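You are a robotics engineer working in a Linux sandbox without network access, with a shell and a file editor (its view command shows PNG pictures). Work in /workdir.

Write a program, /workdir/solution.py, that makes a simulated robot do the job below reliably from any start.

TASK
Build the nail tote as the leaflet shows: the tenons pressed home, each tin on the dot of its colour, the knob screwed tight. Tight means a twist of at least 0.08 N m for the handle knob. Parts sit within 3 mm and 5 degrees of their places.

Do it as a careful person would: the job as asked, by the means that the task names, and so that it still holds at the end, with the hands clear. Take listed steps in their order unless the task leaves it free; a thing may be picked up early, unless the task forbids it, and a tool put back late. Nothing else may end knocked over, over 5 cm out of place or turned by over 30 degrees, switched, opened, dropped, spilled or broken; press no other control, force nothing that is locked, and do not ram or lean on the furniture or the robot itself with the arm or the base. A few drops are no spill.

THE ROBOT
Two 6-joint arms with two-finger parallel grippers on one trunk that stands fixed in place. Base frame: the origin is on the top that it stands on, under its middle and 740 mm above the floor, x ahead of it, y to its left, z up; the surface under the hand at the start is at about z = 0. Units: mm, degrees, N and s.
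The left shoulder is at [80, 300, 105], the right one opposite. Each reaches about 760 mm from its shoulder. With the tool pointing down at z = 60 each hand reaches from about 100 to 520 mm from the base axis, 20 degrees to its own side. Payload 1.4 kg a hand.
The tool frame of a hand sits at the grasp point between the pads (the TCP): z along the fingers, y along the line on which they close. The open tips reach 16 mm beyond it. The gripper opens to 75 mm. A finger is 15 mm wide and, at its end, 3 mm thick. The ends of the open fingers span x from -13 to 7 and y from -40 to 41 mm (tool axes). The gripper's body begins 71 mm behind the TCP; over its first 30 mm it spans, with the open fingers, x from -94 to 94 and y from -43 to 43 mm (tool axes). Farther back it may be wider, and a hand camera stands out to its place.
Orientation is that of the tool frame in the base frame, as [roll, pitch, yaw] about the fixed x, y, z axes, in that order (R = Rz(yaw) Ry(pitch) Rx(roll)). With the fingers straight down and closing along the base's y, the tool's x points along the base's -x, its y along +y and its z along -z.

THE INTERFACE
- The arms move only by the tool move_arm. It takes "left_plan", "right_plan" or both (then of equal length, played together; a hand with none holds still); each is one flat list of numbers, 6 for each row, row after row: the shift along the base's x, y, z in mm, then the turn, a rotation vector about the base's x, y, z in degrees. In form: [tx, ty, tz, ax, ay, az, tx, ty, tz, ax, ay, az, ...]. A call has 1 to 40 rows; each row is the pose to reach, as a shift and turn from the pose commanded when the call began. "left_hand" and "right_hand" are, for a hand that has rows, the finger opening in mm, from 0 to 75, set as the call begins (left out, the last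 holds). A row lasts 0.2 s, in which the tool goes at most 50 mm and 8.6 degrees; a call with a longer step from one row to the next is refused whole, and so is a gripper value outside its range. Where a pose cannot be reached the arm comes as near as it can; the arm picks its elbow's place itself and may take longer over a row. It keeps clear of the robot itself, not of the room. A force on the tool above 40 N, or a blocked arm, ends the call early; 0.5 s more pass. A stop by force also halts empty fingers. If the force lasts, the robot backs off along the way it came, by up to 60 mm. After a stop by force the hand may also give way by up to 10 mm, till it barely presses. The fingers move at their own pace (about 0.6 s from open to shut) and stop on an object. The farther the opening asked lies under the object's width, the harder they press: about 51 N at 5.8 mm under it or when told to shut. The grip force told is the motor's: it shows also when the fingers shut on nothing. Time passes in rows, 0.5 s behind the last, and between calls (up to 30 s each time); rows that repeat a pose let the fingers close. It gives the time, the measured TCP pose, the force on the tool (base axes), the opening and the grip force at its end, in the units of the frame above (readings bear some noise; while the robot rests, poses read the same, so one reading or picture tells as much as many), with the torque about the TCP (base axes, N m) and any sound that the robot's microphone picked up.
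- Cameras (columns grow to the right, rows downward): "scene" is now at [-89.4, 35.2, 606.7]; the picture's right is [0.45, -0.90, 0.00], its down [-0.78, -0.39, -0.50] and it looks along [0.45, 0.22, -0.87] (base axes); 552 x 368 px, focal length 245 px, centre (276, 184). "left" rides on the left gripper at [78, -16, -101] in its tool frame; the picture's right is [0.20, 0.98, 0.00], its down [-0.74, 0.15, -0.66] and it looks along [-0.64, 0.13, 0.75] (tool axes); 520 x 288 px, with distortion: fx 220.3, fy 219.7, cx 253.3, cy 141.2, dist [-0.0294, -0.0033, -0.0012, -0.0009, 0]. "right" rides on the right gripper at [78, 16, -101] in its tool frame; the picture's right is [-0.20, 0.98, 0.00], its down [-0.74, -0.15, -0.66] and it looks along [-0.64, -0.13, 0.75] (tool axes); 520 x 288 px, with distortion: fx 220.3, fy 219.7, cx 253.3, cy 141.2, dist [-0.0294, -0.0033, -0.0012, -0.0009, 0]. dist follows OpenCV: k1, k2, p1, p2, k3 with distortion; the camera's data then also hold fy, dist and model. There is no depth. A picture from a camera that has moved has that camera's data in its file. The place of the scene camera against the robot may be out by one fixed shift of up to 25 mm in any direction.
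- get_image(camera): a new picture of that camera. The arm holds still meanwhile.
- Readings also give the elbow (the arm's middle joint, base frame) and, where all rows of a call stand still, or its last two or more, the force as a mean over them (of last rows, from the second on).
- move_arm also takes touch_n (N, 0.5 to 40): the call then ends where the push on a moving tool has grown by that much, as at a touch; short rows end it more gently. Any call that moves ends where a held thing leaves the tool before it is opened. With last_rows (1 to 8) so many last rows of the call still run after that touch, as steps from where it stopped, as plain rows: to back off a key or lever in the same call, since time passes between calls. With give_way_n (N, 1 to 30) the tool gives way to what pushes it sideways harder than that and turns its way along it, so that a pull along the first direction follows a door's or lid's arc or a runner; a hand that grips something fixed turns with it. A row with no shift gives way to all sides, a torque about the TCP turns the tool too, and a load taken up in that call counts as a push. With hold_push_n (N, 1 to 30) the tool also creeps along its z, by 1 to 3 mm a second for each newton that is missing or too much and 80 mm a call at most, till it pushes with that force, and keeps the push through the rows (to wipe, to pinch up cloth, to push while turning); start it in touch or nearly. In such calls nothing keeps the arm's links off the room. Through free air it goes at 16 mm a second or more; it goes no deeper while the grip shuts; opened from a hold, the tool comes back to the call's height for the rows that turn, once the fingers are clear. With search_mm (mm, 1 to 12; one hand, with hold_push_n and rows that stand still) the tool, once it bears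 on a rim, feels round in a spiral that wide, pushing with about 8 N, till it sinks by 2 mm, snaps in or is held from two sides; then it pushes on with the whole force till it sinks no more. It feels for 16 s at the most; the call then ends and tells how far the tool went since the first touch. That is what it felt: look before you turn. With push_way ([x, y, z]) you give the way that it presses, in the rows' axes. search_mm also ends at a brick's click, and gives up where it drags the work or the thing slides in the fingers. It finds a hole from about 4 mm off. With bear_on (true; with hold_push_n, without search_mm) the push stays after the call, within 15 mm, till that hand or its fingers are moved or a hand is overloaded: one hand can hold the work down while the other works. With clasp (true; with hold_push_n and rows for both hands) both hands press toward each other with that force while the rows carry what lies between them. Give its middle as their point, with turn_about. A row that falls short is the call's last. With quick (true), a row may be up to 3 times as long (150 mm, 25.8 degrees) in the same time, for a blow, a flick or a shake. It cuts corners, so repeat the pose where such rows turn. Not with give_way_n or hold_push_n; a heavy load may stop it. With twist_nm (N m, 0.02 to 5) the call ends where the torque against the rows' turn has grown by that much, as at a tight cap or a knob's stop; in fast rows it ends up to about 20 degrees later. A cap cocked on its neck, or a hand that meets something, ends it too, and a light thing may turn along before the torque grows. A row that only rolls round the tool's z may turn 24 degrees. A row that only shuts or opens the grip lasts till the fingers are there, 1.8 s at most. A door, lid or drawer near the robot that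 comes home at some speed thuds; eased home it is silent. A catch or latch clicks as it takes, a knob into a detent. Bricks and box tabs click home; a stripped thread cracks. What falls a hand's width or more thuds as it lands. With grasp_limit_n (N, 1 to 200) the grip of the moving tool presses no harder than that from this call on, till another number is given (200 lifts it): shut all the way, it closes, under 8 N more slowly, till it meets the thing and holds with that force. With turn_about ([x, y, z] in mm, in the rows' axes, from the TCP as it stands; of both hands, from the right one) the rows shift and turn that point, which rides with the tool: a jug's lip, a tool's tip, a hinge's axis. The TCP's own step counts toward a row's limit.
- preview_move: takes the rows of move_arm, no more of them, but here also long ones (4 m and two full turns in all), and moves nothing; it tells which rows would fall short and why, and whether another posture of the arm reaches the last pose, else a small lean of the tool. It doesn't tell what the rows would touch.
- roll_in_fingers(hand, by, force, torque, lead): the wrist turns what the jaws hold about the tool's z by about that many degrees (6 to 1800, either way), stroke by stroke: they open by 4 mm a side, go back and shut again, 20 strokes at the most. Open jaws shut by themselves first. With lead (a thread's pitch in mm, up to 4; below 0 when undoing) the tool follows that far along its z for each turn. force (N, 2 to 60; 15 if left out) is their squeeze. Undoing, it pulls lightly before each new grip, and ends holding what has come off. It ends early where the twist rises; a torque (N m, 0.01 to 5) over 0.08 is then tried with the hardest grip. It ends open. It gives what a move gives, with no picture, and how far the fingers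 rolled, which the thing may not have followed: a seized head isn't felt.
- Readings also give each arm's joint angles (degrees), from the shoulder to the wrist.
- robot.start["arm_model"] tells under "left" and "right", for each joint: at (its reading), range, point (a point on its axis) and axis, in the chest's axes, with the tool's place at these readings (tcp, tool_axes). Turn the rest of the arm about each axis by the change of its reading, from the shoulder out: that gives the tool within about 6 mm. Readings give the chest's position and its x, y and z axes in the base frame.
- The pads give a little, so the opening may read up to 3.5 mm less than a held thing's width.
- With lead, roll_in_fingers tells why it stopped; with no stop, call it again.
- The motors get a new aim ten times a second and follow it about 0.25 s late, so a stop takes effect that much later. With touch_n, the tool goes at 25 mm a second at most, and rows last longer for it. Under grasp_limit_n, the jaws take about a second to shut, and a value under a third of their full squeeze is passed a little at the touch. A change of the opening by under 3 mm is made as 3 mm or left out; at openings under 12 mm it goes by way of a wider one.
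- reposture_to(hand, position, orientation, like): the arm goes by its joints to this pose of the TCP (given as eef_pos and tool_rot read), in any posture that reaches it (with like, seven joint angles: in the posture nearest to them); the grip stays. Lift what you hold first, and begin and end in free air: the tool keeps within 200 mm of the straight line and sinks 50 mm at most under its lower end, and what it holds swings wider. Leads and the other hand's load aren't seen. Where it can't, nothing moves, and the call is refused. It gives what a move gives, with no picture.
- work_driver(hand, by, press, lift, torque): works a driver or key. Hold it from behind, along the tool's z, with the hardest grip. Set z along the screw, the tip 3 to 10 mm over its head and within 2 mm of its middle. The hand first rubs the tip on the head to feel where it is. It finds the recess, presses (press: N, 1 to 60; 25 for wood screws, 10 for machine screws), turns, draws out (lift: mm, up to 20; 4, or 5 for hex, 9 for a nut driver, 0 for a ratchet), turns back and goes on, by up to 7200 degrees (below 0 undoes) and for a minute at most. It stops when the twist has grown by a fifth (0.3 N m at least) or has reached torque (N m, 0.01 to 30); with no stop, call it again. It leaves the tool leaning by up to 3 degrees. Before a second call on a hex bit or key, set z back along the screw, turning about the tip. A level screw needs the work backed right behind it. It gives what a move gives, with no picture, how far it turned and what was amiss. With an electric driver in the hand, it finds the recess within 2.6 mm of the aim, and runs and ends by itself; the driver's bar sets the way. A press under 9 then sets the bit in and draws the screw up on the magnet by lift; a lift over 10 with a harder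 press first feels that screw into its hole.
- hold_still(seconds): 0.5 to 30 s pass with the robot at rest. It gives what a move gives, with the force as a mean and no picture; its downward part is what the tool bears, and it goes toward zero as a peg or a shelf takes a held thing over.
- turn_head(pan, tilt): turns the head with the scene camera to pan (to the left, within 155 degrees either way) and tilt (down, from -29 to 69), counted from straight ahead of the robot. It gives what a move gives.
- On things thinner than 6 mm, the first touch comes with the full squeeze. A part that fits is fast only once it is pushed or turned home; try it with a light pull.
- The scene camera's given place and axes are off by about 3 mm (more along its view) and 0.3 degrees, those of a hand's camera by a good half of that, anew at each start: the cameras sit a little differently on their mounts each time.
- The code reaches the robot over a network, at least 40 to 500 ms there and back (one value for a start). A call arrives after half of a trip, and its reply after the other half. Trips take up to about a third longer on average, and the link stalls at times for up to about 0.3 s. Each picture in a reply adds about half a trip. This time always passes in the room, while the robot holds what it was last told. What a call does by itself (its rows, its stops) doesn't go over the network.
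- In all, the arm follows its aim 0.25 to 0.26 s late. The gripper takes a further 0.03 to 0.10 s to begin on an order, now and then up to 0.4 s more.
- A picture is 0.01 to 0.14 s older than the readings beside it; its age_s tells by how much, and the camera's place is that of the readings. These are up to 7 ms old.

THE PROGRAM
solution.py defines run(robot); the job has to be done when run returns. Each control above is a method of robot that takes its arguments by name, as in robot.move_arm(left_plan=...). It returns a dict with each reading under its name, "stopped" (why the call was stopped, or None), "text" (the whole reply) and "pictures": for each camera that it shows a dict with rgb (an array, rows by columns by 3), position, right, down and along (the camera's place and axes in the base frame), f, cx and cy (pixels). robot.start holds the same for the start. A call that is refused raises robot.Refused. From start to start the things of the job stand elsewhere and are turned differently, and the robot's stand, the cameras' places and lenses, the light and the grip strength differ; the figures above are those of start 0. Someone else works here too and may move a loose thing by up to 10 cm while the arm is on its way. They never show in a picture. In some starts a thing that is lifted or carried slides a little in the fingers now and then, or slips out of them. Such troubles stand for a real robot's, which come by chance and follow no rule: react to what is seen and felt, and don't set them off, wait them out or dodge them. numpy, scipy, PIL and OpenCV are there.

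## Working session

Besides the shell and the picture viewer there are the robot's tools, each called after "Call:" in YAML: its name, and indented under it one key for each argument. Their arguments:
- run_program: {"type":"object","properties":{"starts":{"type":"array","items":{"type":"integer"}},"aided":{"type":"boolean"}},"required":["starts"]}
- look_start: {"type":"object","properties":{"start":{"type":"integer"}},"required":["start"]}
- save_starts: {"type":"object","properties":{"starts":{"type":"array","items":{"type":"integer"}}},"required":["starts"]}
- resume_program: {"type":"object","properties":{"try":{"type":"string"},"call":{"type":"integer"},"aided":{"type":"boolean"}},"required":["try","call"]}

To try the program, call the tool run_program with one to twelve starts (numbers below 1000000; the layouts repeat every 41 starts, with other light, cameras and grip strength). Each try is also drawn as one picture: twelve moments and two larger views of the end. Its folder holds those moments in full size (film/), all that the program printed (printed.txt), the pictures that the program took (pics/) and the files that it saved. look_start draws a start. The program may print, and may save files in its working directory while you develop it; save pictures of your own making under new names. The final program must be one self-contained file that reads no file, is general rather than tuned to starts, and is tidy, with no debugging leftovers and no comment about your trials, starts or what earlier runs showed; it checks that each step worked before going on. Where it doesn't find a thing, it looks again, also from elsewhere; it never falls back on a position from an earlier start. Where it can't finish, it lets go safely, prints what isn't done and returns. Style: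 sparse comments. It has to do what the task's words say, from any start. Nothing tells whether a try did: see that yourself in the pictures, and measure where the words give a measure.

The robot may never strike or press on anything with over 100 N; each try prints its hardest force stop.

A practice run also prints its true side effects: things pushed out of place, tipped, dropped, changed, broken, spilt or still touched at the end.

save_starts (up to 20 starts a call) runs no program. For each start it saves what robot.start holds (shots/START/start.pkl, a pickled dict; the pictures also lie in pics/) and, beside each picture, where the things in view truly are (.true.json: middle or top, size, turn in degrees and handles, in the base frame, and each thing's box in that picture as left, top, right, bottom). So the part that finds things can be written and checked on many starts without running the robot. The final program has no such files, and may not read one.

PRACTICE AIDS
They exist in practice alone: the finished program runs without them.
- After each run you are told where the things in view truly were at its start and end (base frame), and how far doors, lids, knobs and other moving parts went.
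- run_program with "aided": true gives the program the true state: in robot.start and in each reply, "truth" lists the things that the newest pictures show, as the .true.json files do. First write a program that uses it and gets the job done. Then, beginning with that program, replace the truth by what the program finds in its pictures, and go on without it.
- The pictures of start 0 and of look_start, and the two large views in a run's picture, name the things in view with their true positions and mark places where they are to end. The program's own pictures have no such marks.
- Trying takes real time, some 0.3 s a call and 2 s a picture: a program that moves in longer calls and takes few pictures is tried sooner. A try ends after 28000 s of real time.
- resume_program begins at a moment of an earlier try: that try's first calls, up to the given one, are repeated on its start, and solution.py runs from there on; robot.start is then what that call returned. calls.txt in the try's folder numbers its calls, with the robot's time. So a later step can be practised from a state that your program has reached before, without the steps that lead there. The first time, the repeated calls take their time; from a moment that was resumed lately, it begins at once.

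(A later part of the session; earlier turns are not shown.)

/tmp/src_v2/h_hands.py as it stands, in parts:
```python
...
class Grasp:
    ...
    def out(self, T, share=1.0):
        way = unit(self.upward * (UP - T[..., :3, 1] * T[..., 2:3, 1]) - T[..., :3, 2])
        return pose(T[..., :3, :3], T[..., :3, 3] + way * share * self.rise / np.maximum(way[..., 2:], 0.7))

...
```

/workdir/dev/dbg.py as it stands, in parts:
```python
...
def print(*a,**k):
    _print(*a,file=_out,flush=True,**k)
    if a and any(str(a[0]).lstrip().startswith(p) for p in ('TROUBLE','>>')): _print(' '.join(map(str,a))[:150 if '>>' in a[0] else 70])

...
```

Call:
run_program:
  starts: [96,98,99,100,102,103,104,105,106,108,109,110]

```text
start 96: the program ran to its end; ended at 1816 s after 871 calls; force stops 0; side effects: none; picture: runs/065_start96/film.png
truly, at the start (base frame, mm): tote floor middle [260.0, 211.0, 7.0], turned 6.0 degrees; long divider middle [435.0, 140.0, 24.0], turned -90.0 degrees; tote side middle [475.0, 140.0, 24.0], turned -90.0 degrees; tote side middle [515.0, 140.0, 24.0], turned -90.0 degrees; red nail tin middle [75.0, 108.0, 29.0], turned -23.0 degrees; yellow nail tin middle [284.0, -37.0, 29.0], turned 132.0 degrees; blue nail tin middle [427.0, -101.0, 29.0], turned -148.0 degrees; white nail tin middle [318.0, -111.0, 29.0], turned 77.0 degrees; black nail tin middle [415.0, 7.0, 29.0], turned 19.0 degrees; orange nail tin middle [169.0, -103.0, 29.0], turned 179.0 degrees; handle rod middle [459.0, 390.0, 22.0], turned 0.0 degrees; cross divider middle [310.0, 347.0, 30.0], turned -90.0 degrees; cross divider middle [310.0, 389.0, 30.0], turned -90.0 degrees; tote end middle [310.0, 431.0, 87.0], turned -90.0 degrees; tote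 end middle [310.0, 473.0, 87.0], turned -90.0 degrees; handle knob middle [315.0, -185.0, 11.0], turned 47.0 degrees
truly, at the end (base frame, mm): tote floor middle [269.0, 75.0, 7.0], turned -92.0 degrees; long divider middle [269.0, 74.0, 34.0], turned -92.0 degrees; tote side middle [326.0, 73.0, 34.0], turned -92.0 degrees; tote side middle [211.0, 76.0, 34.0], turned -92.0 degrees; red nail tin middle [242.0, 137.0, 43.0], turned -69.0 degrees; yellow nail tin middle [239.0, 76.0, 43.0], turned -166.0 degrees; blue nail tin middle [239.0, 12.0, 43.0], turned -144.0 degrees; white nail tin middle [300.0, 137.0, 43.0], turned 166.0 degrees; black nail tin middle [298.0, 73.0, 43.0], turned 17.0 degrees; orange nail tin middle [297.0, 11.0, 43.0], turned 133.0 degrees; handle rod middle [269.0, 75.0, 144.0], turned 179.0 degrees; cross divider middle [270.0, 106.0, 28.0], turned -92.0 degrees; cross divider middle [268.0, 44.0, 28.0], turned -92.0 degrees; tote end middle [266.0, -21.0, 85.0], turned -92.0 degrees; tote end middle [271.0, 170.0, 85.0], turned -91.0 degrees; handle knob middle [266.0, -39.0, 144.0], turned -1.0 degrees

start 98: the program ran to its end; ended at 1319 s after 722 calls; force stops 0; side effects: none; picture: runs/065_start98/film.png
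truly, at the start (base frame, mm): tote floor middle [307.0, 186.0, 7.0], turned -98.0 degrees; long divider middle [435.0, 140.0, 24.0], turned -90.0 degrees; tote side middle [475.0, 140.0, 24.0], turned -90.0 degrees; tote side middle [515.0, 140.0, 24.0], turned -90.0 degrees; red nail tin middle [487.0, -111.0, 29.0], turned -176.0 degrees; yellow nail tin middle [116.0, 120.0, 29.0], turned -34.0 degrees; blue nail tin middle [152.0, 44.0, 29.0], turned 162.0 degrees; white nail tin middle [366.0, 6.0, 29.0], turned 166.0 degrees; black nail tin middle [305.0, -61.0, 29.0], turned -91.0 degrees; orange nail tin middle [188.0, -79.0, 29.0], turned -27.0 degrees; handle rod middle [459.0, 390.0, 22.0], turned 0.0 degrees; cross divider middle [310.0, 347.0, 30.0], turned -90.0 degrees; cross divider middle [310.0, 389.0, 30.0], turned -90.0 degrees; tote end middle [310.0, 431.0, 87.0], turned -90.0 degrees; tote end middle [310.0, 473.0, 87.0], turned -90.0 degrees; handle knob middle [140.0, -162.0, 11.0], turned 52.0 degrees
truly, at the end (base frame, mm): tote floor middle [241.0, 104.0, 7.0], turned -92.0 degrees; long divider middle [241.0, 105.0, 34.0], turned -92.0 degrees; tote side middle [299.0, 103.0, 34.0], turned -92.0 degrees; tote side middle [183.0, 106.0, 34.0], turned -92.0 degrees; red nail tin middle [214.0, 168.0, 43.0], turned -148.0 degrees; yellow nail tin middle [212.0, 106.0, 43.0], turned -36.0 degrees; blue nail tin middle [211.0, 43.0, 43.0], turned 114.0 degrees; white nail tin middle [272.0, 166.0, 43.0], turned -121.0 degrees; black nail tin middle [269.0, 103.0, 43.0], turned -93.0 degrees; orange nail tin middle [268.0, 41.0, 43.0], turned -89.0 degrees; handle rod middle [240.0, 105.0, 144.0], turned 178.0 degrees; cross divider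 middle [242.0, 135.0, 28.0], turned -92.0 degrees; cross divider middle [240.0, 73.0, 28.0], turned -92.0 degrees; tote end middle [238.0, 8.0, 85.0], turned -92.0 degrees; tote end middle [244.0, 200.0, 85.0], turned -92.0 degrees; handle knob middle [236.0, -9.0, 144.0], turned -2.0 degrees

start 99: the program ran to its end; ended at 1813 s after 1116 calls; force stops 0; side effects: none; picture: runs/065_start99/film.png
truly, at the start (base frame, mm): tote floor middle [195.0, 103.0, 7.0], turned 168.0 degrees; long divider middle [385.0, 90.0, 24.0], turned -90.0 degrees; tote side middle [425.0, 90.0, 24.0], turned -90.0 degrees; tote side middle [465.0, 90.0, 24.0], turned -90.0 degrees; red nail tin middle [240.0, -227.0, 29.0], turned 133.0 degrees; yellow nail tin middle [84.0, -62.0, 29.0], turned 150.0 degrees; blue nail tin middle [494.0, -159.0, 29.0], turned -169.0 degrees; white nail tin middle [101.0, -181.0, 29.0], turned -80.0 degrees; black nail tin middle [354.0, -51.0, 29.0], turned 119.0 degrees; orange nail tin middle [263.0, -141.0, 29.0], turned 90.0 degrees; handle rod middle [409.0, 340.0, 22.0], turned 0.0 degrees; cross divider middle [260.0, 297.0, 30.0], turned -90.0 degrees; cross divider middle [260.0, 339.0, 30.0], turned -90.0 degrees; tote end middle [260.0, 381.0, 87.0], turned -90.0 degrees; tote end middle [260.0, 423.0, 87.0], turned -90.0 degrees; handle knob middle [397.0, -198.0, 11.0], turned 145.0 degrees
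truly, at the end (base frame, mm): tote floor middle [271.0, 77.0, 7.0], turned -91.0 degrees; long divider middle [271.0, 77.0, 34.0], turned -92.0 degrees; tote side middle [329.0, 76.0, 34.0], turned -91.0 degrees; tote side middle [213.0, 79.0, 34.0], turned -91.0 degrees; red nail tin middle [243.0, 140.0, 43.0], turned 135.0 degrees; yellow nail tin middle [241.0, 79.0, 43.0], turned -136.0 degrees; blue nail tin middle [241.0, 16.0, 43.0], turned -168.0 degrees; white nail tin middle [301.0, 139.0, 43.0], turned -35.0 degrees; black nail tin middle [301.0, 76.0, 43.0], turned 124.0 degrees; orange nail tin middle [298.0, 13.0, 43.0], turned 29.0 degrees; handle rod middle [271.0, 78.0, 143.0], turned 179.0 degrees; cross divider middle [272.0, 108.0, 28.0], turned -92.0 degrees; cross divider middle [270.0, 46.0, 28.0], turned -91.0 degrees; tote end middle [269.0, -19.0, 85.0], turned -91.0 degrees; tote end middle [273.0, 173.0, 85.0], turned -91.0 degrees; handle knob middle [269.0, -36.0, 143.0], turned 179.0 degrees

start 100: the program ran to its end; ended at 1467 s after 859 calls; force stops 0; side effects: none; picture: runs/065_start100/film.png
truly, at the start (base frame, mm): tote floor middle [264.0, 201.0, 7.0], turned -13.0 degrees; long divider middle [435.0, 140.0, 24.0], turned -90.0 degrees; tote side middle [475.0, 140.0, 24.0], turned -90.0 degrees; tote side middle [515.0, 140.0, 24.0], turned -90.0 degrees; red nail tin middle [440.0, -103.0, 29.0], turned 68.0 degrees; yellow nail tin middle [543.0, -94.0, 29.0], turned -78.0 degrees; blue nail tin middle [128.0, 30.0, 29.0], turned -103.0 degrees; white nail tin middle [375.0, -46.0, 29.0], turned 0.0 degrees; black nail tin middle [221.0, -142.0, 29.0], turned -108.0 degrees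; orange nail tin middle [268.0, -30.0, 29.0], turned -22.0 degrees; handle rod middle [459.0, 390.0, 22.0], turned 0.0 degrees; cross divider middle [310.0, 347.0, 30.0], turned -90.0 degrees; cross divider middle [310.0, 389.0, 30.0], turned -90.0 degrees; tote end middle [310.0, 431.0, 87.0], turned -90.0 degrees; tote end middle [310.0, 473.0, 87.0], turned -90.0 degrees; handle knob middle [305.0, 58.0, 11.0], turned -49.0 degrees
truly, at the end (base frame, mm): tote floor middle [256.0, 87.0, 7.0], turned -93.0 degrees; long divider middle [256.0, 87.0, 34.0], turned -93.0 degrees; tote side middle [314.0, 85.0, 34.0], turned -93.0 degrees; tote side middle [198.0, 90.0, 34.0], turned -93.0 degrees; red nail tin middle [231.0, 151.0, 43.0], turned 89.0 degrees; yellow nail tin middle [227.0, 88.0, 43.0], turned -46.0 degrees; blue nail tin middle [224.0, 26.0, 43.0], turned -90.0 degrees; white nail tin middle [288.0, 148.0, 43.0], turned 72.0 degrees; black nail tin middle [285.0, 86.0, 43.0], turned -101.0 degrees; orange nail tin middle [283.0, 23.0, 43.0], turned -131.0 degrees; handle rod middle [257.0, 88.0, 143.0], turned 178.0 degrees; cross divider middle [258.0, 118.0, 28.0], turned -93.0 degrees; cross divider middle [255.0, 56.0, 28.0], turned -93.0 degrees; tote end middle [252.0, -8.0, 85.0], turned -92.0 degrees; tote end middle [261.0, 183.0, 85.0], turned -93.0 degrees; handle knob middle [252.0, -26.0, 143.0], turned -2.0 degrees

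start 102: the program ran to its end; ended at 1484 s after 774 calls; force stops 0; side effects: none; picture: runs/065_start102/film.png
truly, at the start (base frame, mm): tote floor middle [262.0, 134.0, 7.0], turned -94.0 degrees; long divider middle [385.0, 90.0, 24.0], turned -90.0 degrees; tote side middle [425.0, 90.0, 24.0], turned -90.0 degrees; tote side middle [465.0, 90.0, 24.0], turned -90.0 degrees; red nail tin middle [194.0, -40.0, 29.0], turned -111.0 degrees; yellow nail tin middle [591.0, -152.0, 29.0], turned 14.0 degrees; blue nail tin middle [317.0, -49.0, 29.0], turned 176.0 degrees; white nail tin middle [413.0, -151.0, 29.0], turned 137.0 degrees; black nail tin middle [55.0, 111.0, 29.0], turned 6.0 degrees; orange nail tin middle [4.0, -119.0, 29.0], turned 71.0 degrees; handle rod middle [409.0, 340.0, 22.0], turned 0.0 degrees; cross divider middle [260.0, 297.0, 30.0], turned -90.0 degrees; cross divider middle [260.0, 339.0, 30.0], turned -90.0 degrees; tote end middle [260.0, 381.0, 87.0], turned -90.0 degrees; tote end middle [260.0, 423.0, 87.0], turned -90.0 degrees; handle knob middle [215.0, -217.0, 11.0], turned -105.0 degrees
truly, at the end (base frame, mm): tote floor middle [265.0, 78.0, 7.0], turned -93.0 degrees; long divider middle [265.0, 78.0, 34.0], turned -93.0 degrees; tote side middle [323.0, 75.0, 34.0], turned -93.0 degrees; tote side middle [207.0, 81.0, 34.0], turned -93.0 degrees; red nail tin middle [240.0, 143.0, 43.0], turned -113.0 degrees; yellow nail tin middle [237.0, 80.0, 43.0], turned 60.0 degrees; blue nail tin middle [234.0, 17.0, 43.0], turned -157.0 degrees; white nail tin middle [297.0, 139.0, 43.0], turned -137.0 degrees; black nail tin middle [294.0, 77.0, 43.0], turned 20.0 degrees; orange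 nail tin middle [291.0, 15.0, 43.0], turned 83.0 degrees; handle rod middle [265.0, 79.0, 143.0], turned 177.0 degrees; cross divider middle [267.0, 109.0, 28.0], turned -93.0 degrees; cross divider middle [264.0, 47.0, 28.0], turned -93.0 degrees; tote end middle [260.0, -18.0, 85.0], turned -93.0 degrees; tote end middle [270.0, 174.0, 85.0], turned -93.0 degrees; handle knob middle [260.0, -35.0, 143.0], turned 177.0 degrees

start 103: the program ran to its end; ended at 1406 s after 784 calls; force stops 0; side effects: none; picture: runs/065_start103/film.png
truly, at the start (base frame, mm): tote floor middle [274.0, 71.0, 7.0], turned -83.0 degrees; long divider middle [385.0, 40.0, 24.0], turned -90.0 degrees; tote side middle [425.0, 40.0, 24.0], turned -90.0 degrees; tote side middle [465.0, 40.0, 24.0], turned -90.0 degrees; red nail tin middle [490.0, -231.0, 29.0], turned -67.0 degrees; yellow nail tin middle [112.0, 71.0, 29.0], turned -142.0 degrees; blue nail tin middle [405.0, -179.0, 29.0], turned 58.0 degrees; white nail tin middle [181.0, -118.0, 29.0], turned -24.0 degrees; black nail tin middle [328.0, -128.0, 29.0], turned 96.0 degrees; orange nail tin middle [206.0, -199.0, 29.0], turned 107.0 degrees; handle rod middle [409.0, 290.0, 22.0], turned 0.0 degrees; cross divider middle [260.0, 247.0, 30.0], turned -90.0 degrees; cross divider middle [260.0, 289.0, 30.0], turned -90.0 degrees; tote end middle [260.0, 335.0, 87.0], turned -90.0 degrees; tote end middle [260.0, 373.0, 87.0], turned -90.0 degrees; handle knob middle [139.0, -25.0, 11.0], turned 113.0 degrees
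truly, at the end (base frame, mm): tote floor middle [267.0, 68.0, 7.0], turned -91.0 degrees; long divider middle [266.0, 68.0, 34.0], turned -92.0 degrees; tote side middle [325.0, 67.0, 34.0], turned -91.0 degrees; tote side middle [209.0, 70.0, 34.0], turned -91.0 degrees; red nail tin middle [241.0, 132.0, 43.0], turned -25.0 degrees; yellow nail tin middle [239.0, 68.0, 43.0], turned -139.0 degrees; blue nail tin middle [237.0, 6.0, 43.0], turned 58.0 degrees; white nail tin middle [297.0, 129.0, 43.0], turned 64.0 degrees; black nail tin middle [295.0, 67.0, 43.0], turned 110.0 degrees; orange nail tin middle [294.0, 4.0, 43.0], turned 60.0 degrees; handle rod middle [266.0, 69.0, 143.0], turned 179.0 degrees; cross divider middle [267.0, 99.0, 28.0], turned -92.0 degrees; cross divider middle [266.0, 37.0, 28.0], turned -91.0 degrees; tote end middle [264.0, -28.0, 85.0], turned -91.0 degrees; tote end middle [269.0, 164.0, 85.0], turned -91.0 degrees; handle knob middle [264.0, -45.0, 143.0], turned 179.0 degrees

start 104: the program ran to its end; ended at 1431 s after 809 calls; force stops 0; side effects: none; picture: runs/065_start104/film.png
truly, at the start (base frame, mm): tote floor middle [194.0, 54.0, 7.0], turned 13.0 degrees; long divider middle [385.0, -10.0, 24.0], turned -90.0 degrees; tote side middle [425.0, -10.0, 24.0], turned -90.0 degrees; tote side middle [465.0, -10.0, 24.0], turned -90.0 degrees; red nail tin middle [172.0, -235.0, 29.0], turned 13.0 degrees; yellow nail tin middle [305.0, -326.0, 29.0], turned -147.0 degrees; blue nail tin middle [477.0, -246.0, 29.0], turned 178.0 degrees; white nail tin middle [238.0, -132.0, 29.0], turned -155.0 degrees; black nail tin middle [375.0, -206.0, 29.0], turned 85.0 degrees; orange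 nail tin middle [135.0, -99.0, 29.0], turned 116.0 degrees; handle rod middle [409.0, 240.0, 22.0], turned 0.0 degrees; cross divider middle [260.0, 197.0, 30.0], turned -90.0 degrees; cross divider middle [260.0, 239.0, 30.0], turned -90.0 degrees; tote end middle [260.0, 281.0, 87.0], turned -90.0 degrees; tote end middle [260.0, 323.0, 87.0], turned -90.0 degrees; handle knob middle [272.0, -206.0, 11.0], turned 86.0 degrees
truly, at the end (base frame, mm): tote floor middle [252.0, 48.0, 7.0], turned -90.0 degrees; long divider middle [252.0, 49.0, 34.0], turned -90.0 degrees; tote side middle [310.0, 49.0, 34.0], turned -90.0 degrees; tote side middle [195.0, 48.0, 34.0], turned -90.0 degrees; red nail tin middle [223.0, 110.0, 43.0], turned -5.0 degrees; yellow nail tin middle [223.0, 48.0, 43.0], turned -72.0 degrees; blue nail tin middle [225.0, -16.0, 43.0], turned 132.0 degrees; white nail tin middle [282.0, 110.0, 43.0], turned -78.0 degrees; black nail tin middle [281.0, 49.0, 43.0], turned 118.0 degrees; orange nail tin middle [281.0, -15.0, 43.0], turned 70.0 degrees; handle rod middle [253.0, 49.0, 144.0], turned 1.0 degrees; cross divider middle [252.0, 79.0, 28.0], turned -90.0 degrees; cross divider middle [253.0, 17.0, 28.0], turned -89.0 degrees; tote end middle [253.0, -48.0, 85.0], turned -90.0 degrees; tote end middle [252.0, 144.0, 85.0], turned -90.0 degrees; handle knob middle [254.0, -65.0, 144.0], turned -179.0 degrees

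start 105: the program ran to its end; ended at 1553 s after 917 calls; force stops 0; side effects: none; picture: runs/065_start105/film.png
truly, at the start (base frame, mm): tote floor middle [253.0, 123.0, 7.0], turned -80.0 degrees; long divider middle [385.0, 90.0, 24.0], turned -90.0 degrees; tote side middle [425.0, 90.0, 24.0], turned -90.0 degrees; tote side middle [465.0, 90.0, 24.0], turned -90.0 degrees; red nail tin middle [331.0, -175.0, 29.0], turned -169.0 degrees; yellow nail tin middle [89.0, 155.0, 29.0], turned 16.0 degrees; blue nail tin middle [444.0, -234.0, 29.0], turned -141.0 degrees; white nail tin middle [120.0, 18.0, 29.0], turned -3.0 degrees; black nail tin middle [279.0, -43.0, 29.0], turned 0.0 degrees; orange nail tin middle [333.0, -262.0, 29.0], turned -16.0 degrees; handle rod middle [409.0, 340.0, 22.0], turned 0.0 degrees; cross divider middle [260.0, 297.0, 30.0], turned -90.0 degrees; cross divider middle [260.0, 339.0, 30.0], turned -90.0 degrees; tote end middle [260.0, 381.0, 87.0], turned -90.0 degrees; tote end middle [260.0, 423.0, 87.0], turned -90.0 degrees; handle knob middle [350.0, -41.0, 11.0], turned 129.0 degrees
truly, at the end (base frame, mm): tote floor middle [269.0, 73.0, 7.0], turned -91.0 degrees; long divider middle [269.0, 73.0, 34.0], turned -92.0 degrees; tote side middle [327.0, 71.0, 34.0], turned -91.0 degrees; tote side middle [211.0, 75.0, 34.0], turned -91.0 degrees; red nail tin middle [243.0, 136.0, 43.0], turned -133.0 degrees; yellow nail tin middle [240.0, 75.0, 43.0], turned -11.0 degrees; blue nail tin middle [239.0, 10.0, 43.0], turned 143.0 degrees; white nail tin middle [299.0, 136.0, 43.0], turned 43.0 degrees; black nail tin middle [299.0, 73.0, 43.0], turned 14.0 degrees; orange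 nail tin middle [296.0, 9.0, 43.0], turned -42.0 degrees; handle rod middle [269.0, 74.0, 144.0], turned 179.0 degrees; cross divider middle [270.0, 104.0, 28.0], turned -92.0 degrees; cross divider middle [268.0, 42.0, 28.0], turned -92.0 degrees; tote end middle [267.0, -23.0, 85.0], turned -91.0 degrees; tote end middle [271.0, 169.0, 85.0], turned -91.0 degrees; handle knob middle [267.0, -40.0, 144.0], turned 179.0 degrees

start 106: the program ran to its end; ended at 1611 s after 943 calls; force stops 0; side effects: none; picture: runs/065_start106/film.png
truly, at the start (base frame, mm): tote floor middle [179.0, 100.0, 7.0], turned 3.0 degrees; long divider middle [385.0, 40.0, 24.0], turned -90.0 degrees; tote side middle [425.0, 40.0, 24.0], turned -90.0 degrees; tote side middle [465.0, 40.0, 24.0], turned -90.0 degrees; red nail tin middle [508.0, -219.0, 29.0], turned -72.0 degrees; yellow nail tin middle [128.0, -63.0, 29.0], turned -75.0 degrees; blue nail tin middle [212.0, -47.0, 29.0], turned -171.0 degrees; white nail tin middle [319.0, -87.0, 29.0], turned -42.0 degrees; black nail tin middle [212.0, -287.0, 29.0], turned 66.0 degrees; orange nail tin middle [371.0, -164.0, 29.0], turned -114.0 degrees; handle rod middle [409.0, 290.0, 22.0], turned 0.0 degrees; cross divider middle [260.0, 247.0, 30.0], turned -90.0 degrees; cross divider middle [260.0, 289.0, 30.0], turned -90.0 degrees; tote end middle [260.0, 335.0, 87.0], turned -90.0 degrees; tote end middle [260.0, 373.0, 87.0], turned -90.0 degrees; handle knob middle [140.0, -130.0, 11.0], turned 138.0 degrees
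truly, at the end (base frame, mm): tote floor middle [249.0, 76.0, 7.0], turned -91.0 degrees; long divider middle [249.0, 76.0, 34.0], turned -91.0 degrees; tote side middle [307.0, 76.0, 34.0], turned -91.0 degrees; tote side middle [191.0, 78.0, 34.0], turned -91.0 degrees; red nail tin middle [222.0, 140.0, 43.0], turned -23.0 degrees; yellow nail tin middle [221.0, 77.0, 43.0], turned -81.0 degrees; blue nail tin middle [220.0, 13.0, 43.0], turned 166.0 degrees; white nail tin middle [279.0, 139.0, 43.0], turned 33.0 degrees; black nail tin middle [278.0, 75.0, 43.0], turned -176.0 degrees; orange nail tin middle [277.0, 14.0, 43.0], turned 164.0 degrees; handle rod middle [249.0, 77.0, 144.0], turned 179.0 degrees; cross divider middle [249.0, 107.0, 28.0], turned -91.0 degrees; cross divider middle [249.0, 45.0, 28.0], turned -91.0 degrees; tote end middle [248.0, -20.0, 85.0], turned -91.0 degrees; tote end middle [250.0, 172.0, 85.0], turned -91.0 degrees; handle knob middle [248.0, -37.0, 144.0], turned 179.0 degrees

start 108: the program ran to its end; ended at 1525 s after 817 calls; force stops 0; side effects: none; picture: runs/065_start108/film.png
truly, at the start (base frame, mm): tote floor middle [312.0, 145.0, 7.0], turned -90.0 degrees; long divider middle [435.0, 140.0, 24.0], turned -90.0 degrees; tote side middle [475.0, 140.0, 24.0], turned -90.0 degrees; tote side middle [515.0, 140.0, 24.0], turned -90.0 degrees; red nail tin middle [500.0, -93.0, 29.0], turned 70.0 degrees; yellow nail tin middle [337.0, -55.0, 29.0], turned -65.0 degrees; blue nail tin middle [169.0, -6.0, 29.0], turned 120.0 degrees; white nail tin middle [127.0, 182.0, 29.0], turned -174.0 degrees; black nail tin middle [421.0, -23.0, 29.0], turned 28.0 degrees; orange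 nail tin middle [358.0, -140.0, 29.0], turned 10.0 degrees; handle rod middle [459.0, 390.0, 22.0], turned 0.0 degrees; cross divider middle [310.0, 347.0, 30.0], turned -90.0 degrees; cross divider middle [310.0, 389.0, 30.0], turned -90.0 degrees; tote end middle [310.0, 431.0, 87.0], turned -90.0 degrees; tote end middle [310.0, 473.0, 87.0], turned -90.0 degrees; handle knob middle [241.0, -107.0, 11.0], turned -18.0 degrees
truly, at the end (base frame, mm): tote floor middle [263.0, 61.0, 7.0], turned -89.0 degrees; long divider middle [263.0, 61.0, 34.0], turned -89.0 degrees; tote side middle [321.0, 63.0, 34.0], turned -89.0 degrees; tote side middle [205.0, 60.0, 34.0], turned -88.0 degrees; red nail tin middle [234.0, 123.0, 43.0], turned 88.0 degrees; yellow nail tin middle [236.0, 60.0, 43.0], turned 27.0 degrees; blue nail tin middle [236.0, -1.0, 43.0], turned 107.0 degrees; white nail tin middle [290.0, 125.0, 43.0], turned 173.0 degrees; black nail tin middle [292.0, 62.0, 43.0], turned 45.0 degrees; orange nail tin middle [295.0, 0.0, 43.0], turned -78.0 degrees; handle rod middle [263.0, 62.0, 143.0], turned 2.0 degrees; cross divider middle [263.0, 92.0, 28.0], turned -89.0 degrees; cross divider middle [264.0, 30.0, 28.0], turned -89.0 degrees; tote end middle [266.0, -35.0, 85.0], turned -88.0 degrees; tote end middle [261.0, 157.0, 85.0], turned -88.0 degrees; handle knob middle [267.0, -52.0, 143.0], turned -178.0 degrees

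start 109: the program ran to its end; ended at 1398 s after 873 calls; force stops 0; side effects: none; picture: runs/065_start109/film.png
truly, at the start (base frame, mm): tote floor middle [240.0, 275.0, 7.0], turned -94.0 degrees; long divider middle [435.0, 240.0, 24.0], turned -90.0 degrees; tote side middle [475.0, 240.0, 24.0], turned -90.0 degrees; tote side middle [515.0, 240.0, 24.0], turned -90.0 degrees; red nail tin middle [502.0, -28.0, 29.0], turned -174.0 degrees; yellow nail tin middle [223.0, 93.0, 29.0], turned 35.0 degrees; blue nail tin middle [435.0, 10.0, 29.0], turned 53.0 degrees; white nail tin middle [370.0, 107.0, 29.0], turned -144.0 degrees; black nail tin middle [76.0, 107.0, 29.0], turned 25.0 degrees; orange nail tin middle [239.0, -44.0, 29.0], turned -113.0 degrees; handle rod middle [459.0, 490.0, 22.0], turned 0.0 degrees; cross divider middle [310.0, 447.0, 30.0], turned -90.0 degrees; cross divider middle [310.0, 489.0, 30.0], turned -90.0 degrees; tote end middle [310.0, 531.0, 87.0], turned -90.0 degrees; tote end middle [310.0, 573.0, 87.0], turned -90.0 degrees; handle knob middle [409.0, -53.0, 11.0], turned -87.0 degrees
truly, at the end (base frame, mm): tote floor middle [242.0, 78.0, 7.0], turned -93.0 degrees; long divider middle [242.0, 78.0, 34.0], turned -93.0 degrees; tote side middle [300.0, 75.0, 34.0], turned -93.0 degrees; tote side middle [184.0, 82.0, 34.0], turned -93.0 degrees; red nail tin middle [217.0, 142.0, 43.0], turned -152.0 degrees; yellow nail tin middle [214.0, 80.0, 43.0], turned 47.0 degrees; blue nail tin middle [210.0, 17.0, 43.0], turned 33.0 degrees; white nail tin middle [275.0, 139.0, 43.0], turned -56.0 degrees; black nail tin middle [272.0, 75.0, 43.0], turned 38.0 degrees; orange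 nail tin middle [268.0, 15.0, 43.0], turned 155.0 degrees; handle rod middle [243.0, 79.0, 143.0], turned 177.0 degrees; cross divider middle [244.0, 109.0, 28.0], turned -93.0 degrees; cross divider middle [240.0, 47.0, 28.0], turned -93.0 degrees; tote end middle [237.0, -18.0, 85.0], turned -93.0 degrees; tote end middle [247.0, 174.0, 85.0], turned -93.0 degrees; handle knob middle [236.0, -35.0, 143.0], turned -3.0 degrees

start 110: the program ran to its end; ended at 1566 s after 849 calls; force stops 0; side effects: none; picture: runs/065_start110/film.png
truly, at the start (base frame, mm): tote floor middle [199.0, 79.0, 7.0], turned -163.0 degrees; long divider middle [435.0, 40.0, 24.0], turned -90.0 degrees; tote side middle [475.0, 40.0, 24.0], turned -90.0 degrees; tote side middle [515.0, 40.0, 24.0], turned -90.0 degrees; red nail tin middle [331.0, -88.0, 29.0], turned 37.0 degrees; yellow nail tin middle [364.0, -329.0, 29.0], turned -35.0 degrees; blue nail tin middle [259.0, -110.0, 29.0], turned 3.0 degrees; white nail tin middle [304.0, -184.0, 29.0], turned -12.0 degrees; black nail tin middle [507.0, -250.0, 29.0], turned 79.0 degrees; orange nail tin middle [153.0, -266.0, 29.0], turned -140.0 degrees; handle rod middle [459.0, 290.0, 22.0], turned 0.0 degrees; cross divider middle [310.0, 247.0, 30.0], turned -90.0 degrees; cross divider middle [310.0, 289.0, 30.0], turned -90.0 degrees; tote end middle [310.0, 331.0, 87.0], turned -90.0 degrees; tote end middle [310.0, 373.0, 87.0], turned -90.0 degrees; handle knob middle [79.0, -80.0, 11.0], turned 154.0 degrees
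truly, at the end (base frame, mm): tote floor middle [260.0, 78.0, 7.0], turned -89.0 degrees; long divider middle [260.0, 79.0, 34.0], turned -88.0 degrees; tote side middle [317.0, 80.0, 34.0], turned -89.0 degrees; tote side middle [201.0, 77.0, 34.0], turned -89.0 degrees; red nail tin middle [230.0, 142.0, 43.0], turned 68.0 degrees; yellow nail tin middle [230.0, 79.0, 43.0], turned 28.0 degrees; blue nail tin middle [233.0, 15.0, 43.0], turned -26.0 degrees; white nail tin middle [287.0, 142.0, 43.0], turned 81.0 degrees; black nail tin middle [289.0, 79.0, 43.0], turned 123.0 degrees; orange nail tin middle [291.0, 17.0, 43.0], turned -145.0 degrees; handle rod middle [260.0, 79.0, 144.0], turned -178.0 degrees; cross divider middle [259.0, 109.0, 28.0], turned -89.0 degrees; cross divider middle [260.0, 47.0, 28.0], turned -89.0 degrees; tote end middle [262.0, -17.0, 85.0], turned -89.0 degrees; tote end middle [257.0, 174.0, 85.0], turned -89.0 degrees; handle knob middle [263.0, -35.0, 144.0], turned 2.0 degrees
```

```bash
cd /workdir; cat > dev/q95.py <<'E'
import numpy as np
# floor, long, side, side, red, yellow, blue, white, black, orange, rod, cross, cross, end, end, knob (x, y at the end)
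D={96:"269 75 269 74 326 73 211 76 242 137 239 76 239 12 300 137 298 73 297 11 269 75 270 106 268 44 266 -21 271 170 266 -39",
98:"241 104 241 105 299 103 183 106 214 168 212 106 211 43 272 166 269 103 268 41 240 105 242 135 240 73 238 8 244 200 236 -9",
99:"271 77 271 77 329 76 213 79 243 140 241 79 241 16 301 139 301 76 298 13 271 78 272 108 270 46 269 -19 273 173 269 -36",
100:"256 87 256 87 314 85 198 90 231 151 227 88 224 26 288 148 285 86 283 23 257 88 258 118 255 56 252 -8 261 183 252 -26",
102:"265 78 265 78 323 75 207 81 240 143 237 80 234 17 297 139 294 77 291 15 265 79 267 109 264 47 260 -18 270 174 260 -35",
103:"267 68 266 68 325 67 209 70 241 132 239 68 237 6 297 129 295 67 294 4 266 69 267 99 266 37 264 -28 269 164 264 -45",
104:"252 48 252 49 310 49 195 48 223 110 223 48 225 -16 282 110 281 49 281 -15 253 49 252 79 253 17 253 -48 252 144 254 -65",
105:"269 73 269 73 327 71 211 75 243 136 240 75 239 10 299 136 299 73 296 9 269 74 270 104 268 42 267 -23 271 169 267 -40",
106:"249 76 249 76 307 76 191 78 222 140 221 77 220 13 279 139 278 75 277 14 249 77 249 107 249 45 248 -20 250 172 248 -37",
108:"263 61 263 61 321 63 205 60 234 123 236 60 236 -1 290 125 292 62 295 0 263 62 263 92 264 30 266 -35 261 157 267 -52",
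109:"242 78 242 78 300 75 184 82 217 142 214 80 210 17 275 139 272 75 268 15 243 79 244 109 240 47 237 -18 247 174 236 -35",
110:"260 78 260 79 317 80 201 77 230 142 230 79 233 15 287 142 289 79 291 17 260 79 259 109 260 47 262 -17 257 174 263 -35"}
N=np.array([[0,0],[0,0],[0,58],[0,-58],[-62.5,-29],[0,-29],[62.5,-29],[-62.5,29],[0,29],[62.5,29],[-.8,0],[-31,0],[31,0],[96,0],[-96,0],[113.2,0]])
fix=[0,1,2,3,11,12,13,14]
for s,t in D.items():
    P=np.array(t.split(),float).reshape(-1,2); a=(N@[1,1j]); p=P@[1,1j]
    r=np.vdot(a[fix]-a[fix].mean(),p[fix]-p[fix].mean()); r/=abs(r); e=abs((p-p[fix].mean())/r+a[fix].mean()-a)
    print(s,'tins',e[4:10].round(1),'panels %.1f rod %.1f knob %.1f rod-knob %.1f'%(e[fix].max(),e[10],e[15],abs(p[15]-p[10])))
E
python3 dev/q95.py; tail -8 runs/065_start96/calls.txt | cut -c1-260; for s in 96 98 99 100 102 103 104 105 106 108 109 110; do echo "$s printed: $(wc -c < runs/065_start$s/printed.txt) snap $(grep -c snap runs/065_start$s/calls.txt) thud $(grep -c thud runs/065_start$s/calls.txt) crack $(grep -c crack runs/065_start$s/calls.txt) twist $(grep -c twist runs/065_start$s/calls.txt) stop $(grep -ci stop runs/065_start$s/calls.txt)"; done; cmp solution.py /tmp/final_v2.py && echo same
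```

```text
96 tins [1.  1.  1.3 0.9 0.9 1. ] panels 0.7 rod 0.5 knob 0.5 rod-knob 114.0
98 tins [0.4 0.9 0.9 0.2 1.1 0.1] panels 0.8 rod 1.0 knob 1.6 rod-knob 114.1
99 tins [0.5 1.6 0.8 0.4 1.1 1.1] panels 0.5 rod 0.1 knob 0.6 rod-knob 114.0
100 tins [0.8 0.7 0.4 0.4 0.2 0.8] panels 0.7 rod 0.7 knob 1.0 rod-knob 114.1
102 tins [1.2 1.  1.1 0.3 0.5 0.9] panels 0.5 rod 0.3 knob 0.7 rod-knob 114.1
103 tins [1.9 1.6 1.  0.9 0.7 0.9] panels 0.6 rod 0.6 knob 0.2 rod-knob 114.0
104 tins [0.6 0.4 2.  1.4 0.7 1.2] panels 0.8 rod 0.6 knob 0.9 rod-knob 114.0
105 tins [1.4 1.3 1.4 1.4 1.2 0.9] panels 0.5 rod 0.2 knob 0.8 rod-knob 114.0
106 tins [1.6 1.1 1.3 0.7 0.9 0.6] panels 1.1 rod 0.1 knob 0.3 rod-knob 114.0
108 tins [1.3 1.8 1.1 0.9 0.3 1.3] panels 0.5 rod 0.2 knob 0.9 rod-knob 114.1
109 tins [0.5 1.  0.5 0.6 1.9 1. ] panels 0.7 rod 1.0 knob 0.2 rod-knob 114.2
110 tins [2.2 1.5 0.9 0.4 0.5 1. ] panels 0.8 rod 0.5 knob 0.7 rod-knob 114.0
864 1793.4 s move_arm
865 1795.3 s move_arm
866 1797.1 s move_arm
867 1798.4 s move_arm
868 1800.4 s move_arm
869 1802.2 s move_arm
870 1808.5 s move_arm
871 1815.7 s move_arm
96 printed: 0 snap 0 thud 0 crack 0 twist 0 stop 0
98 printed: 0 snap 0 thud 0 crack 0 twist 0 stop 0
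99 printed: 0 snap 0 thud 0 crack 0 twist 0 stop 0
100 printed: 0 snap 0 thud 0 crack 0 twist 0 stop 0
102 printed: 0 snap 0 thud 0 crack 0 twist 0 stop 0
103 printed: 0 snap 0 thud 0 crack 0 twist 0 stop 0
104 printed: 0 snap 0 thud 0 crack 0 twist 0 stop 0
105 printed: 0 snap 0 thud 0 crack 0 twist 0 stop 0
106 printed: 0 snap 0 thud 0 crack 0 twist 0 stop 0
108 printed: 0 snap 0 thud 0 crack 0 twist 0 stop 0
109 printed: 0 snap 0 thud 0 crack 0 twist 0 stop 0
110 printed: 0 snap 0 thud 0 crack 0 twist 0 stop 0
same
```

View /workdir/runs/065_start99/film.png

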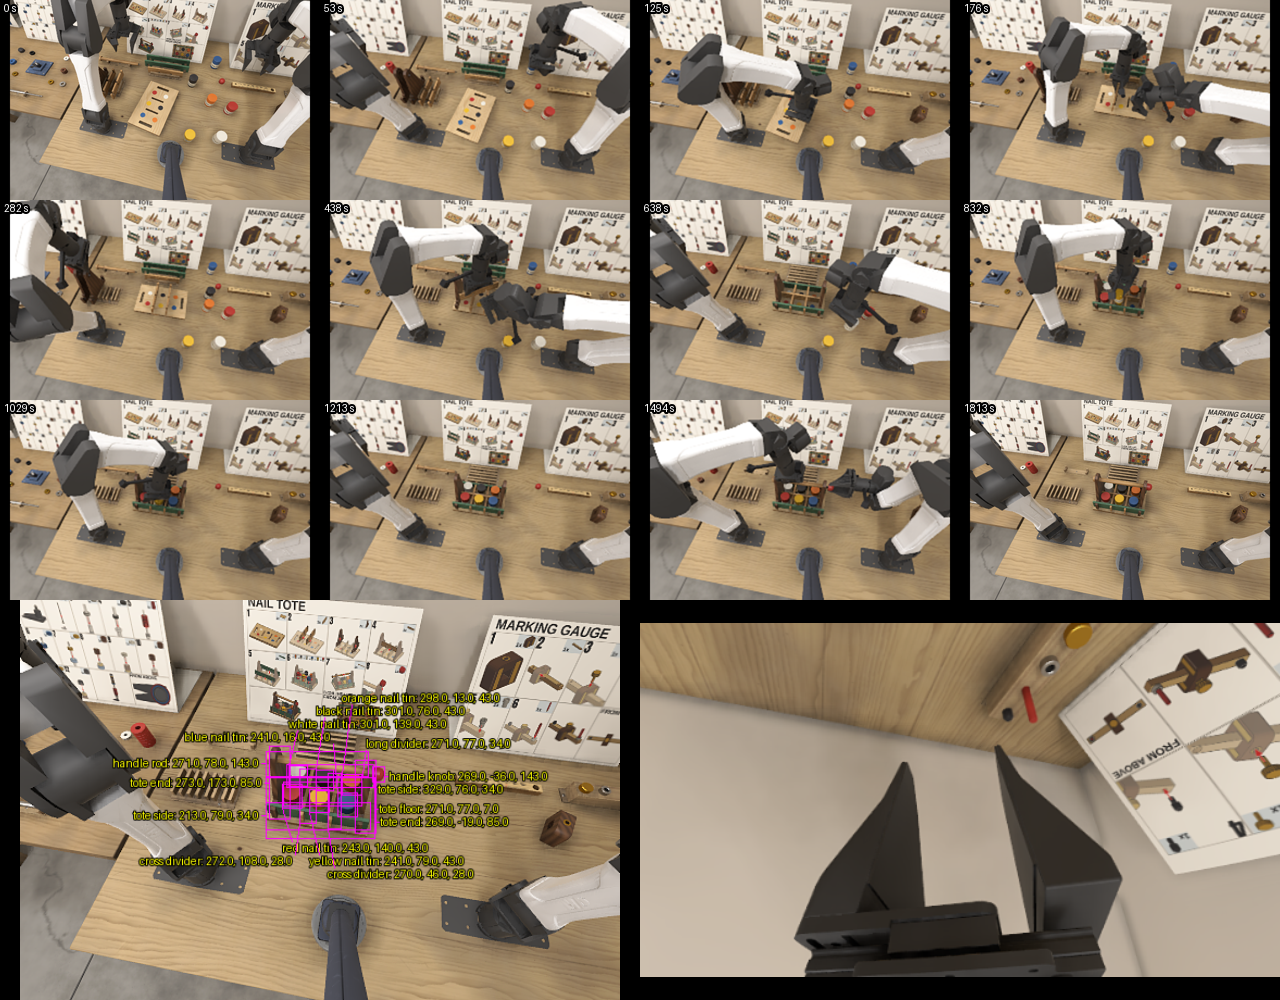

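```bash
cd /workdir; for s in 96 98 99 100 102 103 104 105 106 108 109 110; do echo "$s: n=$(ls runs/065_start$s/pics/*.png | wc -l) $(ls runs/065_start$s/pics | grep 'scene.png' | cut -d_ -f1 | tr '\n' ' ')"; done; cat dev/mont.py
```

```text
96: n=221 000 007 023 551 552 
98: n=186 000 007 023 
99: n=255 000 007 023 031 032 400 
100: n=215 000 007 023 425 426 
102: n=194 000 007 023 
103: n=196 000 007 010 012 027 
104: n=206 000 007 023 471 472 
105: n=228 000 007 023 
106: n=222 000 007 023 037 038 109 110 428 
108: n=197 000 007 023 372 487 488 
109: n=213 000 007 024 
110: n=203 000 007 023 
import sys,glob,cv2,numpy as np
run=sys.argv[1]; ks=eval(sys.argv[2]); cols=int(sys.argv[3]) if len(sys.argv)>3 else 4; W=1600//cols
ims=[]
for k in ks:
    f=glob.glob(f'/workdir/runs/{run}/pics/{k:03d}_*.png')
    if not f: continue
    f=f[0]; im=cv2.imread(f); cam=f.split('_')[-1][:-4]
    im=im[30:335] if cam=='scene' else im[::-1,::-1]
    im=cv2.resize(im,(W,int(W*288/520)),interpolation=cv2.INTER_AREA if W<520 else cv2.INTER_CUBIC).copy(); cv2.putText(im,f'{k} {cam[0]}',(3,16),0,.55,(0,0,0),3); cv2.putText(im,f'{k} {cam[0]}',(3,16),0,.55,(0,255,255),1); ims.append(im)
while len(ims)%cols: ims.append(ims[0]*0)
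cv2.imwrite('/tmp/a.jpg',np.vstack([np.hstack(ims[i:i+cols]) for i in range(0,len(ims),cols)]),[1,88])
```

```bash
cd /workdir; cat > dev/q96.py <<'E'
import glob,cv2,numpy as np,sys
def row(s,k):
    F=sorted(glob.glob(f'runs/065_start{s}/pics/*.png'),key=lambda f:int(f.split('/')[-1].split('_')[0])); N=[int(f.split('/')[-1].split('_')[0]) for f in F]; i=N.index(k); out=[]
    for j in (i-2,i-1,i,i+3):
        f=F[j]; im=cv2.imread(f); cam=f.split('_')[-1][:-4]; im=im[20:260,60:500] if cam=='scene' else im[::-1,::-1]
        im=cv2.resize(im,(400,222),interpolation=cv2.INTER_AREA).copy()
        for c,t in (((0,0,0),3),((0,255,255),1)): cv2.putText(im,f'{s}: {N[j]} {cam[0]}',(3,16),0,.55,c,t)
        out.append(im)
    return np.hstack(out)
cv2.imwrite('/tmp/a.jpg',np.vstack([row(*a) for a in ((96,551),(99,31),(100,425),(104,471))]),[1,88])
cv2.imwrite('/tmp/b.jpg',np.vstack([row(*a) for a in ((106,37),(106,109),(108,487))]),[1,88])
cv2.imwrite('/tmp/c.jpg',np.vstack([row(*a) for a in ((99,400),(106,428),(108,372))]),[1,88])
E
python3 dev/q96.py
```

```text
(no output)
```

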